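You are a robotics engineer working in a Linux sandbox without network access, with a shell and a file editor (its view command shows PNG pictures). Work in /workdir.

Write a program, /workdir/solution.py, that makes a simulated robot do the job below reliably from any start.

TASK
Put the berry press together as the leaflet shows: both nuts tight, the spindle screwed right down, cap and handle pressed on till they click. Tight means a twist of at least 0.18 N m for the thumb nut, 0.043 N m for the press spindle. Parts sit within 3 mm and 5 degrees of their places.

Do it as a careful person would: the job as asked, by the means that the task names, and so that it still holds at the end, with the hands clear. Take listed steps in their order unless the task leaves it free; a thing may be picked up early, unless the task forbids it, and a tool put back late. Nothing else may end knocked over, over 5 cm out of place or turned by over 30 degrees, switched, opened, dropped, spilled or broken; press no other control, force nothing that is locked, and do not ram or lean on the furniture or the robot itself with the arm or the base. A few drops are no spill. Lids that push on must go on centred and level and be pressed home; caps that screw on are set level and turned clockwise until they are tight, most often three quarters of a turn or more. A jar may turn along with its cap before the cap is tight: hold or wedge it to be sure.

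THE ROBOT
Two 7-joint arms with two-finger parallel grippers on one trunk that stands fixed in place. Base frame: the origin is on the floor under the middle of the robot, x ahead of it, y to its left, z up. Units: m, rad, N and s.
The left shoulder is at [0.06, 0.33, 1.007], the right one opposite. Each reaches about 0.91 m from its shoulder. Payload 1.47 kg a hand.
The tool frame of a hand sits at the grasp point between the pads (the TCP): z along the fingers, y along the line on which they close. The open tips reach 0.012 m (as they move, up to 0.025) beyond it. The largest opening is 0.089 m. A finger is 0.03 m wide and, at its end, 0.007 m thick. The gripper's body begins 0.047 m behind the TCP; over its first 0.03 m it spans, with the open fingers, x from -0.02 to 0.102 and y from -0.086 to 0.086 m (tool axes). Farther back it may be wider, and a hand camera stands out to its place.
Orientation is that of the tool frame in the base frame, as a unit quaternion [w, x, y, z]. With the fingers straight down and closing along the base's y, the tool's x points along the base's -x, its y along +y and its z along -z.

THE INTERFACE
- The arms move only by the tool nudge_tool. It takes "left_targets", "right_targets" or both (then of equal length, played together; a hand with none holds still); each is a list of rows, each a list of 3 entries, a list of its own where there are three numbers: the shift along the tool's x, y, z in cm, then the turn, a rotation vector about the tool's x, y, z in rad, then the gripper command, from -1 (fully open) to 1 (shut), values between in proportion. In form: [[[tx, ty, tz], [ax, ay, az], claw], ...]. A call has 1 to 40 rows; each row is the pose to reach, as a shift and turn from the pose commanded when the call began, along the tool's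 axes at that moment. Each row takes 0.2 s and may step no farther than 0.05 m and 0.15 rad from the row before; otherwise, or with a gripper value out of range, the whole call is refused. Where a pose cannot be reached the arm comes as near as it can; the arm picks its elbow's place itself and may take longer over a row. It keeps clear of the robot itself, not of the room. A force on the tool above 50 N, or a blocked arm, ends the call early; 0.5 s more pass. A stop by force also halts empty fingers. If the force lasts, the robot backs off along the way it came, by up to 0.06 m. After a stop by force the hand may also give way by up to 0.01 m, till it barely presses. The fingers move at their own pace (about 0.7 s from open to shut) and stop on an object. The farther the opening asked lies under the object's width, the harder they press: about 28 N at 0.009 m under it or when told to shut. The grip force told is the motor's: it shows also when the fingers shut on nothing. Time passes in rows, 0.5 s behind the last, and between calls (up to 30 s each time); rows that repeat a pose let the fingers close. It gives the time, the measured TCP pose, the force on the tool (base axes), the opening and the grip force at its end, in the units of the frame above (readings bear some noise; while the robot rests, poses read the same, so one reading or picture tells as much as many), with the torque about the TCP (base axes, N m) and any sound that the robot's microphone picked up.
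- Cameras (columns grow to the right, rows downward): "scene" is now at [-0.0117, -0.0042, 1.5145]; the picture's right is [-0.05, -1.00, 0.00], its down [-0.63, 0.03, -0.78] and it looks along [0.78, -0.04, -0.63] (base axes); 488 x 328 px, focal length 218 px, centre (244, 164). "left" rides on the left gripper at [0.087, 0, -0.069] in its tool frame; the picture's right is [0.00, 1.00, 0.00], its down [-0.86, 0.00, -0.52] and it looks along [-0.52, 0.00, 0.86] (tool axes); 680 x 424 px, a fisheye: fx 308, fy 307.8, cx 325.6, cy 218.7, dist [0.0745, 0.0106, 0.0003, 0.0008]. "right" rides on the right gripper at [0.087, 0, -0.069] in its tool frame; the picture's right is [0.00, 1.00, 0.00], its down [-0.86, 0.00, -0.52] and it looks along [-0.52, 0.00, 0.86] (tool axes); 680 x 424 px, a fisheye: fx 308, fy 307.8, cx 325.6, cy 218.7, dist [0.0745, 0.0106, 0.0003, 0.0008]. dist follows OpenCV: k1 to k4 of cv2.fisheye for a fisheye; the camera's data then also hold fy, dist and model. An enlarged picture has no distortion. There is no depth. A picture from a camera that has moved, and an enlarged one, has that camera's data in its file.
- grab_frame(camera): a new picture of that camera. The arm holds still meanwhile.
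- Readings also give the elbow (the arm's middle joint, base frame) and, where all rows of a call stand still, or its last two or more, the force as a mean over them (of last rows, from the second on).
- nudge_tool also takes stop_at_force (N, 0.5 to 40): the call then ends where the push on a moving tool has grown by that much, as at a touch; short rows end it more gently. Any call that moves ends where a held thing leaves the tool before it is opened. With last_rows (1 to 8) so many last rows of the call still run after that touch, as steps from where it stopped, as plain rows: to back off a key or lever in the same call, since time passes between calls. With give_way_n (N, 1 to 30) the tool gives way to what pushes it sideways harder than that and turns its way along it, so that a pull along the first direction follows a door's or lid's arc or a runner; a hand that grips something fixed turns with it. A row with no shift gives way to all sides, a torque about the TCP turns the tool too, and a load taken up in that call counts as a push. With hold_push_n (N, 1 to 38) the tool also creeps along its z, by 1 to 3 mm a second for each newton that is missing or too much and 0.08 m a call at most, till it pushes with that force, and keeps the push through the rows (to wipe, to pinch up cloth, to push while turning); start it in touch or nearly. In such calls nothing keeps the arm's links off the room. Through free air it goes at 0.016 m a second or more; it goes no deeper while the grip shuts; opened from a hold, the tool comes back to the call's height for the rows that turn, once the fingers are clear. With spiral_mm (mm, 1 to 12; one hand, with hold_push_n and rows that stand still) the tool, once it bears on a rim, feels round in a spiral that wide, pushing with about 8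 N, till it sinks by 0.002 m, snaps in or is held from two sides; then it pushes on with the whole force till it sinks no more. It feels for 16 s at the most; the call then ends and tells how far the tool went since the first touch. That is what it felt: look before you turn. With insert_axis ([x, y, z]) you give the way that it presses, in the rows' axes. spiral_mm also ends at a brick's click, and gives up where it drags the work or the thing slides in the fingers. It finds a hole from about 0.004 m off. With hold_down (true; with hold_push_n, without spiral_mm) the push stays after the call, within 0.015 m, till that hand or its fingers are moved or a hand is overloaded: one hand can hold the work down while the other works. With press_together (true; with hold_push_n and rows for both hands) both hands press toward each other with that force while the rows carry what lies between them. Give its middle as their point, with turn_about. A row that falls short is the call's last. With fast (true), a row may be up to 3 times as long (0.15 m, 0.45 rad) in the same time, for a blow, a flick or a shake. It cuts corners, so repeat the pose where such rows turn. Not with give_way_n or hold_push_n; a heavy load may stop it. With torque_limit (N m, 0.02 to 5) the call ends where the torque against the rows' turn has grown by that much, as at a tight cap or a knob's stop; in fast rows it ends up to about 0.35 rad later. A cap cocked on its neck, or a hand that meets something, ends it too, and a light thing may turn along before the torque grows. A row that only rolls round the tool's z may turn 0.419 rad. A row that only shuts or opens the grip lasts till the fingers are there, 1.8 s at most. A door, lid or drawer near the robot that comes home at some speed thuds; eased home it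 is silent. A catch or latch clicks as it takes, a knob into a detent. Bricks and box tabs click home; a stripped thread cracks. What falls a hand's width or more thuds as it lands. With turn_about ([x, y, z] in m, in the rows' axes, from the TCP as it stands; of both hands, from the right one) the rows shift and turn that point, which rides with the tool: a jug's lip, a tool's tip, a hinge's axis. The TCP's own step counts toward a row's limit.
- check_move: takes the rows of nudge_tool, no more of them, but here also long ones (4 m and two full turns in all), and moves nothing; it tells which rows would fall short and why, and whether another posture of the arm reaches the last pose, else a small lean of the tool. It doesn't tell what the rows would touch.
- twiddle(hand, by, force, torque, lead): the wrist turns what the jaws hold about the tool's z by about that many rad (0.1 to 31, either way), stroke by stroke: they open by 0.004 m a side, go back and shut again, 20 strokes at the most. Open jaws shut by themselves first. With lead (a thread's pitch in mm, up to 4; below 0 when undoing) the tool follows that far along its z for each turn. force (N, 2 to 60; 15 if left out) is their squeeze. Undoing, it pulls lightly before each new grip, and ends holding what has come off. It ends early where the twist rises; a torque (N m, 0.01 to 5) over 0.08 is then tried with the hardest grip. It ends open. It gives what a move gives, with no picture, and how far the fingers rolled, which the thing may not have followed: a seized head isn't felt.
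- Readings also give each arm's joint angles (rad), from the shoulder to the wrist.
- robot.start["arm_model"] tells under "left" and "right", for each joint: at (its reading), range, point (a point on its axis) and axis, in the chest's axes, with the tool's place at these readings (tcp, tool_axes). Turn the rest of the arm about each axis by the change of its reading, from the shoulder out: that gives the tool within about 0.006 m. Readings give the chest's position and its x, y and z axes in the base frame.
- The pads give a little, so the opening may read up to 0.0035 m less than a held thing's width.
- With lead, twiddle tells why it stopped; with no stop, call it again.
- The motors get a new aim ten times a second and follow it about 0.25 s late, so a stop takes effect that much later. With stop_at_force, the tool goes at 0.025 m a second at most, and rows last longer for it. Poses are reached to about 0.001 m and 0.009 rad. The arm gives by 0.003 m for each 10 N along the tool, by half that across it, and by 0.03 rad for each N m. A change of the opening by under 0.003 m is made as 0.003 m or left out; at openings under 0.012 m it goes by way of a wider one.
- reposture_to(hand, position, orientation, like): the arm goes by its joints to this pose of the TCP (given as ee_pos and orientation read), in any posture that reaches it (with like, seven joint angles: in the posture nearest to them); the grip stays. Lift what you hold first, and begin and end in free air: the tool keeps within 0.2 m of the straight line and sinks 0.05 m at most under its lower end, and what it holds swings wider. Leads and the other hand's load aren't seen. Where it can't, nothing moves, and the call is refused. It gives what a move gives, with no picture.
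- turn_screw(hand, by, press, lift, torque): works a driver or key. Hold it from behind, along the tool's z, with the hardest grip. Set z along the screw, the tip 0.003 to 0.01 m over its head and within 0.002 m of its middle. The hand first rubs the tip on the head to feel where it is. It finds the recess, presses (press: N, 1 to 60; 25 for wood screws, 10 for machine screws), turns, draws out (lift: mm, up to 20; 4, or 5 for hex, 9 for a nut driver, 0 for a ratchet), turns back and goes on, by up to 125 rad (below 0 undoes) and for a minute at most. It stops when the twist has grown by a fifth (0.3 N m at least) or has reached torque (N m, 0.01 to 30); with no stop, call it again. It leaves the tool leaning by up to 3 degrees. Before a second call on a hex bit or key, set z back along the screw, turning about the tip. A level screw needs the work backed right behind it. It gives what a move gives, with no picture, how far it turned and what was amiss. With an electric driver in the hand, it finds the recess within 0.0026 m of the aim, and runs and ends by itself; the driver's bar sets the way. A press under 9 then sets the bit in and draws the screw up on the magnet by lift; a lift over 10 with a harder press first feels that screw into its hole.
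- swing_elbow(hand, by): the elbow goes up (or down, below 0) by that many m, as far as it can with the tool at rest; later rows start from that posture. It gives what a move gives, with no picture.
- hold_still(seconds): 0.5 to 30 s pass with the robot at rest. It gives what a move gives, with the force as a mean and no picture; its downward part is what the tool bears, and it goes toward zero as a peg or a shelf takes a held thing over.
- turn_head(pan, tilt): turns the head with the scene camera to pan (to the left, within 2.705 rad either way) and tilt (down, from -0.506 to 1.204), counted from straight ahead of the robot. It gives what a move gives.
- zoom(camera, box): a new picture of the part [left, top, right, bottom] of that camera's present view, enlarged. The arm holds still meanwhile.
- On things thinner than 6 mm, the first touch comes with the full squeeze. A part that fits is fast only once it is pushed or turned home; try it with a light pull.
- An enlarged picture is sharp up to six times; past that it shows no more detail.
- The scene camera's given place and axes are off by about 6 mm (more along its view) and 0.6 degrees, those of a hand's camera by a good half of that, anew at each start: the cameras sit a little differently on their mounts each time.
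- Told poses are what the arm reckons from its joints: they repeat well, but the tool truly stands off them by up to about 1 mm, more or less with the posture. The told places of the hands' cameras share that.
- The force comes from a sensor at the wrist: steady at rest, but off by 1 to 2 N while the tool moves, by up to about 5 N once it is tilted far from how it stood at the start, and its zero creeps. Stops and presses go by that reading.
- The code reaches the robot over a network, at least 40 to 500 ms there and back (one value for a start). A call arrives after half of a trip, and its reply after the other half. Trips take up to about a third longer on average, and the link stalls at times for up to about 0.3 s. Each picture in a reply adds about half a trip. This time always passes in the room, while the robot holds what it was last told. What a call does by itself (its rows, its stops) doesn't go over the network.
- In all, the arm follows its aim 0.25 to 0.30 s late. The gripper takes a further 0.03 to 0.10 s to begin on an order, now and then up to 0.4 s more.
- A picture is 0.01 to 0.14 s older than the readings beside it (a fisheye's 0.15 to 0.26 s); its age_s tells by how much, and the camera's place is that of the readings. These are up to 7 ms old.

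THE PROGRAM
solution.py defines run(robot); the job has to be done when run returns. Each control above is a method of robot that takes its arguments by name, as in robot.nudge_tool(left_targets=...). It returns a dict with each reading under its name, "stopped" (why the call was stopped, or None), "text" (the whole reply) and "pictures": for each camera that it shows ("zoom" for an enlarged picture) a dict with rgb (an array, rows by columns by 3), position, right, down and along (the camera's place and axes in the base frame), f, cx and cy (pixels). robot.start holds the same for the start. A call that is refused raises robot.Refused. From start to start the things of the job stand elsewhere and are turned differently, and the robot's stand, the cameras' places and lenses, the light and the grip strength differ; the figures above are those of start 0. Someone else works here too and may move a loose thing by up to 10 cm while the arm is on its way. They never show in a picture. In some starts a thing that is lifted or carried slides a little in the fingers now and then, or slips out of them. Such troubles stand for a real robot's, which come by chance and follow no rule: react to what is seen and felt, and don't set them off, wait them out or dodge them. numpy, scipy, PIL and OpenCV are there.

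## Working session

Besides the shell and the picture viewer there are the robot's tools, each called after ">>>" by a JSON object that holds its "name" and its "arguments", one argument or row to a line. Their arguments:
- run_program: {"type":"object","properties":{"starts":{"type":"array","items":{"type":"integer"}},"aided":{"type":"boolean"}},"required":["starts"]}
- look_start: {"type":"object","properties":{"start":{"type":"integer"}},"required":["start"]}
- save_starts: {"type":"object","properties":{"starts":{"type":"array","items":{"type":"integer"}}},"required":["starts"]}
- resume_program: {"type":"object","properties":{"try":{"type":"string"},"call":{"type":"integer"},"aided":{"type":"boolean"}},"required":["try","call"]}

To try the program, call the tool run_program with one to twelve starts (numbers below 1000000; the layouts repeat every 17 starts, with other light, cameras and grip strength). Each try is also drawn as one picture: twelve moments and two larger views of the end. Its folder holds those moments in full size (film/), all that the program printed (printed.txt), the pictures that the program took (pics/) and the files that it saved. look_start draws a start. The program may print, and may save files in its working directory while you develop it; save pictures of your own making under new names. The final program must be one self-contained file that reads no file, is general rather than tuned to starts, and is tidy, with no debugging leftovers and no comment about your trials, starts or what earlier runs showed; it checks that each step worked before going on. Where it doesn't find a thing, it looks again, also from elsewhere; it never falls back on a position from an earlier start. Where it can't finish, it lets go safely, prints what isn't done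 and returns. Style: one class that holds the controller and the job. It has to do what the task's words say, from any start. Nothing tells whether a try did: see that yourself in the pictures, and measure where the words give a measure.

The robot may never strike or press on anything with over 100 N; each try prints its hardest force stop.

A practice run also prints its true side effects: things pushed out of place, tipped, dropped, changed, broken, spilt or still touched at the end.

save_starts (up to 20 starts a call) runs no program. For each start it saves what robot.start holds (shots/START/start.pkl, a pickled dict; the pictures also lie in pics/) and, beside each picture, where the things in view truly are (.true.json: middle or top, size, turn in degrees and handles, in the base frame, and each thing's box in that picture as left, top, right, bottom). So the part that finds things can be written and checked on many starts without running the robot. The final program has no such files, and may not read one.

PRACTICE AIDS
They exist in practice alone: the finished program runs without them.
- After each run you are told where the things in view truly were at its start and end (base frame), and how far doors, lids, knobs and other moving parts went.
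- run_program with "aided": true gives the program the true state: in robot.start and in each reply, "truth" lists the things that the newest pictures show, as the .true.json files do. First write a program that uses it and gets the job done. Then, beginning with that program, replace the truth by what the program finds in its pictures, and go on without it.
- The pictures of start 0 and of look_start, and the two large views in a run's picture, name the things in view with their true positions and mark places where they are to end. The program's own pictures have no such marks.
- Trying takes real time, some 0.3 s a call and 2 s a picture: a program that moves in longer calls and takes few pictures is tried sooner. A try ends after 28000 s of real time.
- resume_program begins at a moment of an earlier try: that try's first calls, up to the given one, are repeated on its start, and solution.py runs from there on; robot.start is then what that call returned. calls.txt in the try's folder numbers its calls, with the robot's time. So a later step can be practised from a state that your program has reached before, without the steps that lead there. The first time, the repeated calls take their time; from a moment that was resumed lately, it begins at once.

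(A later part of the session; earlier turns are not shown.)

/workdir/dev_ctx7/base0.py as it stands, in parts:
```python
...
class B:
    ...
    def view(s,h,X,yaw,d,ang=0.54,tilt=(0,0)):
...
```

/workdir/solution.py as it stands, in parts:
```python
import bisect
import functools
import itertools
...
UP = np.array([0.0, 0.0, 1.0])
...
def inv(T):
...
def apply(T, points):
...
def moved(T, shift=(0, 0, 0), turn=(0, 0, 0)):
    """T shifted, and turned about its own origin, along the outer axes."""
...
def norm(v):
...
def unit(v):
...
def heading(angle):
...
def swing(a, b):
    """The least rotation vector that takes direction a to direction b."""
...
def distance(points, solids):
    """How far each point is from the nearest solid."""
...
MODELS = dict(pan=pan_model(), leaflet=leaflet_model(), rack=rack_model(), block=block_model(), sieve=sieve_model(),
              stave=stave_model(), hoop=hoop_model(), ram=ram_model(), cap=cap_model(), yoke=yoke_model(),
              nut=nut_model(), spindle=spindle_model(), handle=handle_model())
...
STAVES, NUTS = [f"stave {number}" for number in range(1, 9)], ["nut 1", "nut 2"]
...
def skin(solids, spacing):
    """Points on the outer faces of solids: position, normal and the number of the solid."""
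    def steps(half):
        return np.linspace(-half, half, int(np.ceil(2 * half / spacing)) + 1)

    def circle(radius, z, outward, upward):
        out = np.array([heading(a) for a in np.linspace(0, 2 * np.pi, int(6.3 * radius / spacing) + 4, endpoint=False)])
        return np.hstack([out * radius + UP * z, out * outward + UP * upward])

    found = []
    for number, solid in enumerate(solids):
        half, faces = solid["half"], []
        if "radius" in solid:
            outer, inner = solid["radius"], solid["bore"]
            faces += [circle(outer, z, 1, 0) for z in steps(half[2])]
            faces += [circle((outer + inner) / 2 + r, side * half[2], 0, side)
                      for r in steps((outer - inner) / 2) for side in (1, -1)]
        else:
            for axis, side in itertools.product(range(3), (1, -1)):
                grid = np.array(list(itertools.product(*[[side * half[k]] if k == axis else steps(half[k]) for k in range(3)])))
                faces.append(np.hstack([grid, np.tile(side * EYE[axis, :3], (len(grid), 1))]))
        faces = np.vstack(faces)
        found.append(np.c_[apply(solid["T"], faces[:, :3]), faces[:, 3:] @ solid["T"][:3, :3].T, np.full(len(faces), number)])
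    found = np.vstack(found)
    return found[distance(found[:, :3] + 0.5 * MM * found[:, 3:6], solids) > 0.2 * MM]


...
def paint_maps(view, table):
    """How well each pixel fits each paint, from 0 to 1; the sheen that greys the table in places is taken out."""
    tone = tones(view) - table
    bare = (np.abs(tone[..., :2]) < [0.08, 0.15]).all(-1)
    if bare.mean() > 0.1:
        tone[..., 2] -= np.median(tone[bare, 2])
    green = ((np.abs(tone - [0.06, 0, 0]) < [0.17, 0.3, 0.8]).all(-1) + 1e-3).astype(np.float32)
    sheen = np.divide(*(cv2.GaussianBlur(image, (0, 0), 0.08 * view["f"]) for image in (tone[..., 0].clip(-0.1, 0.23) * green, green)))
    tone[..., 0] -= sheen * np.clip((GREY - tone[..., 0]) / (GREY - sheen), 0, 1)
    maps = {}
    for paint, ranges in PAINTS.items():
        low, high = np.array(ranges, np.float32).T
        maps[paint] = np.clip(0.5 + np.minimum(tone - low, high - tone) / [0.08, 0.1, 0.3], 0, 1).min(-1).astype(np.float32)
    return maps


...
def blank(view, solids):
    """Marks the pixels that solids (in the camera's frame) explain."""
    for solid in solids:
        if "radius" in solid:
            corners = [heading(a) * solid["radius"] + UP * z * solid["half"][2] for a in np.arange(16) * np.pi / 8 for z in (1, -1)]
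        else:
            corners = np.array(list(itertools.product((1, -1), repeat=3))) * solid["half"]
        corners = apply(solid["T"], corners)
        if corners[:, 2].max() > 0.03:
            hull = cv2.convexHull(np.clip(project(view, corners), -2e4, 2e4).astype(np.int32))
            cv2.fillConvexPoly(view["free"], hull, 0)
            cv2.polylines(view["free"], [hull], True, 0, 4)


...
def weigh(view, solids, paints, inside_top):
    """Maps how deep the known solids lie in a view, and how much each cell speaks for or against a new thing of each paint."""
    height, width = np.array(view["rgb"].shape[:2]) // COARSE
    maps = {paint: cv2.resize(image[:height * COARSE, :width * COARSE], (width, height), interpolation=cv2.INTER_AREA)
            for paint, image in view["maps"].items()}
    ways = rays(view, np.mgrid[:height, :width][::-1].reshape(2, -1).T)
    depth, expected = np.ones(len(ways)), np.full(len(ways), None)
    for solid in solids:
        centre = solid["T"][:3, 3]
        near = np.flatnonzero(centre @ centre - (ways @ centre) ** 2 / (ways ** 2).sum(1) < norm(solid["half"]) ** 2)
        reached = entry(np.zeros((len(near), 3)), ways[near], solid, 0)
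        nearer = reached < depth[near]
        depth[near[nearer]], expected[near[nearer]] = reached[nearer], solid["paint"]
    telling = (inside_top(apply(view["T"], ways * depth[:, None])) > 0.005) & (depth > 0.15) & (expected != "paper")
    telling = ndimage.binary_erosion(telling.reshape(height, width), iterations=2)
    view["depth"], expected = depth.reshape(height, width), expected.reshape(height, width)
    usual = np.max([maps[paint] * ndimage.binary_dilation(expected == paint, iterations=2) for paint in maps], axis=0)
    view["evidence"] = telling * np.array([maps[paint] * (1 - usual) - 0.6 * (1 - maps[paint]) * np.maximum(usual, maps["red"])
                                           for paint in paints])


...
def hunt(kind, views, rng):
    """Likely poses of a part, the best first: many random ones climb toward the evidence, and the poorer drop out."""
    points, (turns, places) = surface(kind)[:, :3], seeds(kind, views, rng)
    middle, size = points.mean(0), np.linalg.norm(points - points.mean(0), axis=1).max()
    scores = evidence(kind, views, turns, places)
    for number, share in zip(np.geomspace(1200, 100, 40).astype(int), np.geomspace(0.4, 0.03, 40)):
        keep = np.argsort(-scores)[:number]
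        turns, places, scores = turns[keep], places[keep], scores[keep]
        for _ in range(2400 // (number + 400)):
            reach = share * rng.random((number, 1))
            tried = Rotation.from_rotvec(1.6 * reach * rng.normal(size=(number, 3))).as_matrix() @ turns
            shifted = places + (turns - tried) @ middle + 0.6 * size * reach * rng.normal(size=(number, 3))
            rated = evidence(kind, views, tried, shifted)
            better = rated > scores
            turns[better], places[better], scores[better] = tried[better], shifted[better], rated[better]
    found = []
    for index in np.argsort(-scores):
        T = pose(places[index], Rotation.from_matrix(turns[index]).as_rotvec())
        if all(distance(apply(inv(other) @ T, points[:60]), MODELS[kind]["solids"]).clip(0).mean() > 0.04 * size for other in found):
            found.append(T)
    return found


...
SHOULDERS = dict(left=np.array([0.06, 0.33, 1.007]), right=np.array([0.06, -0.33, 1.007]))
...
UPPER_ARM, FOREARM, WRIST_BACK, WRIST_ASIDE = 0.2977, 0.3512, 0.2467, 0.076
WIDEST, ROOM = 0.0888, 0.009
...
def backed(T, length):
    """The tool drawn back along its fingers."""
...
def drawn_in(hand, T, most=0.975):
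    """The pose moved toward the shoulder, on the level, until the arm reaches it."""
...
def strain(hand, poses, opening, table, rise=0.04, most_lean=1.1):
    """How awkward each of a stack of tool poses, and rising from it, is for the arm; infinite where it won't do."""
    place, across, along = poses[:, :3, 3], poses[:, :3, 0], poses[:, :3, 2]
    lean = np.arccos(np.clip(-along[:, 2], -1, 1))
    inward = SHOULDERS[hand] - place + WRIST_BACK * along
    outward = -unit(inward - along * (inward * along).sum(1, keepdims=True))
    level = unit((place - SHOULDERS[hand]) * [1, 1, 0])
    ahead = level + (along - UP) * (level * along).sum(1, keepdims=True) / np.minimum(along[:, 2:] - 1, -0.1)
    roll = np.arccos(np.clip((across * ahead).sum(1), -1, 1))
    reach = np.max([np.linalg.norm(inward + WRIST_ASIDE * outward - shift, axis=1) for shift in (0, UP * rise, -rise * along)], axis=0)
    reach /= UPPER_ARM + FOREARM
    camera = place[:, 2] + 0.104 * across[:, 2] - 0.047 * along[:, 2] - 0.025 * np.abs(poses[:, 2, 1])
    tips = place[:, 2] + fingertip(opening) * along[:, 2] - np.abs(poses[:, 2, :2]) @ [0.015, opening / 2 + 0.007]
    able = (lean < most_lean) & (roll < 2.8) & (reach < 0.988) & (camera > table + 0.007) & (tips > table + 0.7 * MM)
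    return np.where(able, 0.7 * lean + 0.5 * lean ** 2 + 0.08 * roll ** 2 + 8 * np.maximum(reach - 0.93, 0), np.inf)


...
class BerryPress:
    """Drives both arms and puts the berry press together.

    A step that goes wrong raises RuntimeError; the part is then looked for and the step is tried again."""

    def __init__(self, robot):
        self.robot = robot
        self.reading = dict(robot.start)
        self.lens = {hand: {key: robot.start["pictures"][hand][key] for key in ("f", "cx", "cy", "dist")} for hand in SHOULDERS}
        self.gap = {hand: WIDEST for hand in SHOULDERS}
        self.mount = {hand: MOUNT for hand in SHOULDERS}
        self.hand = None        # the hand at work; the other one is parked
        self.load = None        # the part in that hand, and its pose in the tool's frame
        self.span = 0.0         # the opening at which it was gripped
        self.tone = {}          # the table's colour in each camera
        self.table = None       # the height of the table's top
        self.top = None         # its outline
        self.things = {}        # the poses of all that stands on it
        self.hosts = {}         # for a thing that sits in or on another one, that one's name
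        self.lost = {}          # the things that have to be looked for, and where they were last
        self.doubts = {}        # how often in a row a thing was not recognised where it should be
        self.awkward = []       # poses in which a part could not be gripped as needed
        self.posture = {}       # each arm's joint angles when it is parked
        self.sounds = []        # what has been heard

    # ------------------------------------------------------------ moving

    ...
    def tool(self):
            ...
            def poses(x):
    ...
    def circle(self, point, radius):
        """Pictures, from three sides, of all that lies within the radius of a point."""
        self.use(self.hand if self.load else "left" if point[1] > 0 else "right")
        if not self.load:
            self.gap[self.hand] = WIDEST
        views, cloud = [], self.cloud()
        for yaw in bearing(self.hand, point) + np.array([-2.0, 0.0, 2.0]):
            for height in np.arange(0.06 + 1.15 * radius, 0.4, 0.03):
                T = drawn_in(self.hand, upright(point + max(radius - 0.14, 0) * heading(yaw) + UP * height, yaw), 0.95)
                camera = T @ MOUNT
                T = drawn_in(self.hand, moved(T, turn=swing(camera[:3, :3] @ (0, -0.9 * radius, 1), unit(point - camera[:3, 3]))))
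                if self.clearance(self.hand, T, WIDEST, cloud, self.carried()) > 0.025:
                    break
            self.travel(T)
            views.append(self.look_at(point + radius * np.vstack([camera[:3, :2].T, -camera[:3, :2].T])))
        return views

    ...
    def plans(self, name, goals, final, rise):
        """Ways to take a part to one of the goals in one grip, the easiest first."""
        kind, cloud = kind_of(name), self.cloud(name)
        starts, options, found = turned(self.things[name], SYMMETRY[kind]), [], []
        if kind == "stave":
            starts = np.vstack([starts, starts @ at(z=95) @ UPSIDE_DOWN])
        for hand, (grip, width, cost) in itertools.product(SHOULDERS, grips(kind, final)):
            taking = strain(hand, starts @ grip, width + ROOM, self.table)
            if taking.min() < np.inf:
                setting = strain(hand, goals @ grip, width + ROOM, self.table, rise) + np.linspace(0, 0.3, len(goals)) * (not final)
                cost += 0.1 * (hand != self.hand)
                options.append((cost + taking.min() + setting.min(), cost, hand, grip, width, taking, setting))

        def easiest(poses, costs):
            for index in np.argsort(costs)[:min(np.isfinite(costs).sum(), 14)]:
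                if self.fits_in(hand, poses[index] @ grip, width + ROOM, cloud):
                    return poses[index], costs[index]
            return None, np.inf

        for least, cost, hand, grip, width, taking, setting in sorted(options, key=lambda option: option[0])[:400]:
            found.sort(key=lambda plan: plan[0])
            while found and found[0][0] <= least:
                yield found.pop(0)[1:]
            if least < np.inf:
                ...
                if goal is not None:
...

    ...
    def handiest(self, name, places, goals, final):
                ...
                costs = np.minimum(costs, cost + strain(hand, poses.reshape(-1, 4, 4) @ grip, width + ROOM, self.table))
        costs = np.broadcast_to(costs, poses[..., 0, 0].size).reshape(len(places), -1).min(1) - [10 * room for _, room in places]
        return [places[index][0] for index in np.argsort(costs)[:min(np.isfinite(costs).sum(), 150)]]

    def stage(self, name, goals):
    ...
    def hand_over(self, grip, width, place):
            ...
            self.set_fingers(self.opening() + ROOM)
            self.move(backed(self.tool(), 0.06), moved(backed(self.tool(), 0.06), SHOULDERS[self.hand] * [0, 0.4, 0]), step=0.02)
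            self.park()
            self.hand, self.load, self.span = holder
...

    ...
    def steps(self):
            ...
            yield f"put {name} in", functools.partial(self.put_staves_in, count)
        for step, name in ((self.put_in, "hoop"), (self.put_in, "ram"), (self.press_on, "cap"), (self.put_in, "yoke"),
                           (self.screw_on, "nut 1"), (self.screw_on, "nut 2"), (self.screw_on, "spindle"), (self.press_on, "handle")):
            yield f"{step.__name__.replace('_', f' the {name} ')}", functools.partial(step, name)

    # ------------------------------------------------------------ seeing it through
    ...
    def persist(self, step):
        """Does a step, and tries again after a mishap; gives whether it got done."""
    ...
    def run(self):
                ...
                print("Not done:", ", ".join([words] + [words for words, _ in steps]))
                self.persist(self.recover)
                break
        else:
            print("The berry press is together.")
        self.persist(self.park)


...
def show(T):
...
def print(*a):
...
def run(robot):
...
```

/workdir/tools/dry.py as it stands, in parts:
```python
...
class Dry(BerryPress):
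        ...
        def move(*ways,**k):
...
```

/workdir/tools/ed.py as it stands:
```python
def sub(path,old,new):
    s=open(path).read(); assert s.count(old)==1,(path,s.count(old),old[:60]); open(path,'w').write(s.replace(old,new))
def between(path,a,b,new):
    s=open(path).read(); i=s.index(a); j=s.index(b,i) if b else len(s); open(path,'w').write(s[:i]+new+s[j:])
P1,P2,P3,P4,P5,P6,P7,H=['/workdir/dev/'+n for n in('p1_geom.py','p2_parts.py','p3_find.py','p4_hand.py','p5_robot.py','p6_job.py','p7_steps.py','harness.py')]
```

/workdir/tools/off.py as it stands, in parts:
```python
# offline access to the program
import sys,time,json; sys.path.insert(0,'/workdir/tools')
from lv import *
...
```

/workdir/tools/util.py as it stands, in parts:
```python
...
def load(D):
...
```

```bash
cd /workdir; cat > tools/t1.py <<'E'
from ed import *
sub(P1,"import bisect\n",'''"""Puts the berry press together as its leaflet shows.

The parts are known by their shapes and colours. They are found with the hands' cameras, and each is looked at
closely before it is gripped, once more in the fingers, and again in its seat. Seats and tops are felt by force,
screws are turned to a torque, and the push fits are pressed until they are heard to click.
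"""
import bisect
''')
sub(P7,'''                self.persist(self.recover)
                break
        else:
            print("The berry press is together.")
        self.persist(self.park)''','''                self.lost = {}
                self.persist(self.recover)
                break
        else:
            print("The berry press is together.")
        self.lost = {}
        self.persist(self.park)''')
sub(P3,'''    sheen = np.divide(*(cv2.GaussianBlur(image, (0, 0), 0.08 * view["f"]) for image in (tone[..., 0].clip(-0.1, 0.23) * green, green)))
''','''    greyed = tone[..., 0].clip(-0.1, 0.23) * green
    sheen = np.divide(*(cv2.GaussianBlur(image, (0, 0), 0.08 * view["f"]) for image in (greyed, green)))
''')
sub(P3,'''            corners = [heading(a) * solid["radius"] + UP * z * solid["half"][2] for a in np.arange(16) * np.pi / 8 for z in (1, -1)]
''','''            corners = [heading(a) * solid["radius"] + UP * z * solid["half"][2]
                       for a in np.arange(16) * np.pi / 8 for z in (1, -1)]
''')
sub(P3,'''        if all(distance(apply(inv(other) @ T, points[:60]), MODELS[kind]["solids"]).clip(0).mean() > 0.04 * size for other in found):
''','''        apart = (distance(apply(inv(other) @ T, points[:60]), MODELS[kind]["solids"]).clip(0).mean() for other in found)
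        if all(gap > 0.04 * size for gap in apart):
''')
sub(P3,'''                grid = np.array(list(itertools.product(*[[side * half[k]] if k == axis else steps(half[k]) for k in range(3)])))
''','''                ticks = [[side * half[k]] if k == axis else steps(half[k]) for k in range(3)]
                grid = np.array(list(itertools.product(*ticks)))
''')
sub(P3,'''    """Maps how deep the known solids lie in a view, and how much each cell speaks for or against a new thing of each paint."""''',
'''    """Maps how deep the known solids lie in a view, and how much each cell speaks for a new thing of each paint."""''')
sub(P3,'''    view["evidence"] = telling * np.array([maps[paint] * (1 - usual) - 0.6 * (1 - maps[paint]) * np.maximum(usual, maps["red"])
                                           for paint in paints])
''','''    against = 0.6 * np.maximum(usual, maps["red"])
    view["evidence"] = telling * np.array([maps[paint] * (1 - usual) - (1 - maps[paint]) * against for paint in paints])
''')
sub(P4,'''    reach = np.max([np.linalg.norm(inward + WRIST_ASIDE * outward - shift, axis=1) for shift in (0, UP * rise, -rise * along)], axis=0)
    reach /= UPPER_ARM + FOREARM
''','''    spans = [np.linalg.norm(inward + WRIST_ASIDE * outward - shift, axis=1) for shift in (0, UP * rise, -rise * along)]
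    reach = np.max(spans, axis=0) / (UPPER_ARM + FOREARM)
''')
sub(P5,'''        self.lens = {hand: {key: robot.start["pictures"][hand][key] for key in ("f", "cx", "cy", "dist")} for hand in SHOULDERS}
''','''        self.lens = {hand: {key: robot.start["pictures"][hand][key] for key in ("f", "cx", "cy", "dist")}
                     for hand in SHOULDERS}
''')
sub(P6,'''                T = drawn_in(self.hand, moved(T, turn=swing(camera[:3, :3] @ (0, -0.9 * radius, 1), unit(point - camera[:3, 3]))))
''','''                aim = swing(camera[:3, :3] @ (0, -0.9 * radius, 1), unit(point - camera[:3, 3]))
                T = drawn_in(self.hand, moved(T, turn=aim))
''')
sub(P6,'''                setting = strain(hand, goals @ grip, width + ROOM, self.table, rise) + np.linspace(0, 0.3, len(goals)) * (not final)
''','''                setting = strain(hand, goals @ grip, width + ROOM, self.table, rise)
                setting += np.linspace(0, 0.3, len(goals)) * (not final)
''')
sub(P6,'''        costs = np.broadcast_to(costs, poses[..., 0, 0].size).reshape(len(places), -1).min(1) - [10 * room for _, room in places]
''','''        costs = np.broadcast_to(costs, poses[..., 0, 0].size).reshape(len(places), -1).min(1)
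        costs = costs - [10 * room for _, room in places]
''')
sub(P6,'''            self.move(backed(self.tool(), 0.06), moved(backed(self.tool(), 0.06), SHOULDERS[self.hand] * [0, 0.4, 0]), step=0.02)
''','''            clear = backed(self.tool(), 0.06)
            self.move(clear, moved(clear, SHOULDERS[self.hand] * [0, 0.4, 0]), step=0.02)
''')
sub(P7,'''        for step, name in ((self.put_in, "hoop"), (self.put_in, "ram"), (self.press_on, "cap"), (self.put_in, "yoke"),
                           (self.screw_on, "nut 1"), (self.screw_on, "nut 2"), (self.screw_on, "spindle"), (self.press_on, "handle")):
            yield f"{step.__name__.replace('_', f' the {name} ')}", functools.partial(step, name)
''','''        for name in "hoop", "ram":
            yield f"put the {name} in", functools.partial(self.put_in, name)
        yield "press the cap on", functools.partial(self.press_on, "cap")
        yield "put the yoke on", functools.partial(self.put_in, "yoke")
        for name in NUTS:
            yield f"screw {name} on", functools.partial(self.screw_on, name)
        yield "screw the spindle down", functools.partial(self.screw_on, "spindle")
        yield "press the handle on", functools.partial(self.press_on, "handle")
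''')
sub(P7,'''A step that goes wrong''','''A step that goes wrong''') if False else None
E
tools/py tools/t1.py; python3 tools/build.py final; awk 'length>125{print FILENAME": "FNR" "length}' solution.py | tr '\n' ' '
cat > tools/giveup.py <<'E'
# the give-up path of run(), with a part that is never found and with an unexpected error
from dry import *
for fault in 'lost','bug':
    class D(Dry):
        def look_for(s,name): raise LookupError(f"the {name} was not found")
        def lift(s,h):
            if s.load[0]=='hoop':
                if fault=='bug' and not getattr(s,'rec',0): raise ValueError('unexpected')
                if fault=='lost': s.load=None; s.lost['hoop']=s.tool()[:3,3]; raise RuntimeError('the hoop slipped out of the fingers')
        def recover(s): s.rec=1; super().recover(); s.rec=0
    b=D(12); b.run(); print('load',b.load,show(b.tool()))
E
timeout 560 tools/py tools/giveup.py; timeout 200 tools/py tools/det.py runs/025_start74
```

```text
2011 lines
solution.py: 333 126 solution.py: 339 126 solution.py: 501 126 solution.py: 1173 126 solution.py: 1600 126 solution.py: 1731 126 solution.py: 1781 126 Trouble: the hoop slipped out of the fingers
Trouble: the hoop was not found
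74 t 16 21 z 0.743 leaf [813.8 -45.1 744.6 yaw 5.5 tilt 0.0] 0.81 bowl 0.51 full r 0.70 block 0.85 yoke 0.82 hoop 0.65 ram 0.71 cap 0.83 handle 0.70 nut 1 0.73 nut 2 0.73 sieve 0.67 spindl 0.49 [] edge 0.33Traceback (most recent call last):
  File "/tmp/prog.py", line 1997, in persist
    self.look_for(name)
    ~~~~~~~~~~~~~^^^^^^
  File "/workdir/tools/giveup.py", line 5, in look_for
    def look_for(s,name): raise LookupError(f"the {name} was not found")
                          ^^^^^^^^^^^^^^^^^^^^^^^^^^^^^^^^^^^^^^^^^^^^^^
LookupError: the hoop was not found

During handling of the above exception, another exception occurred:

Traceback (most recent call last):
  File "/workdir/tools/giveup.py", line 11, in <module>
    b=D(12); b.run(); print('load',b.load,show(b.tool()))
             ~~~~~^^
  File "/tmp/prog.py", line 2009, in run
    if not self.persist(step):
           ~~~~~~~~~~~~^^^^^^
  File "/tmp/prog.py", line 2002, in persist
    log(traceback.format_exc() if not isinstance(trouble, RuntimeError) else '')
        ^^^^^^^^^
NameError: name 'traceback' is not defined. Did you forget to import 'traceback'?
```

```bash
cd /workdir; sed -i 's/^import sys,time,json;/import sys,time,json,traceback;/' tools/off.py; grep -c traceback solution.py; timeout 560 tools/py tools/giveup.py; python3 tools/build.py e11; rm -rf dev_ctx8; cp -r dev dev_ctx8
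```

```text
0
Trouble: the hoop slipped out of the fingers
Trouble: the hoop was not found
Trouble: the hoop was not found
Not done: put the hoop in, put the ram in, press the cap on, put the yoke on, screw nut 1 on, screw nut 2 on, screw the spindle down, press the handle on
load None [420.0 462.0 1097.0 yaw 0.0 tilt 180.0]
Trouble: unexpected
Trouble: unexpected
Trouble: unexpected
Trouble: unexpected
Trouble: unexpected
Trouble: unexpected
Trouble: unexpected
Trouble: unexpected
Trouble: unexpected
Trouble: unexpected
Not done: put the hoop in, put the ram in, press the cap on, put the yoke on, screw nut 1 on, screw nut 2 on, screw the spindle down, press the handle on
load None [420.0 462.0 1097.0 yaw 0.0 tilt 180.0]
2102 lines
```

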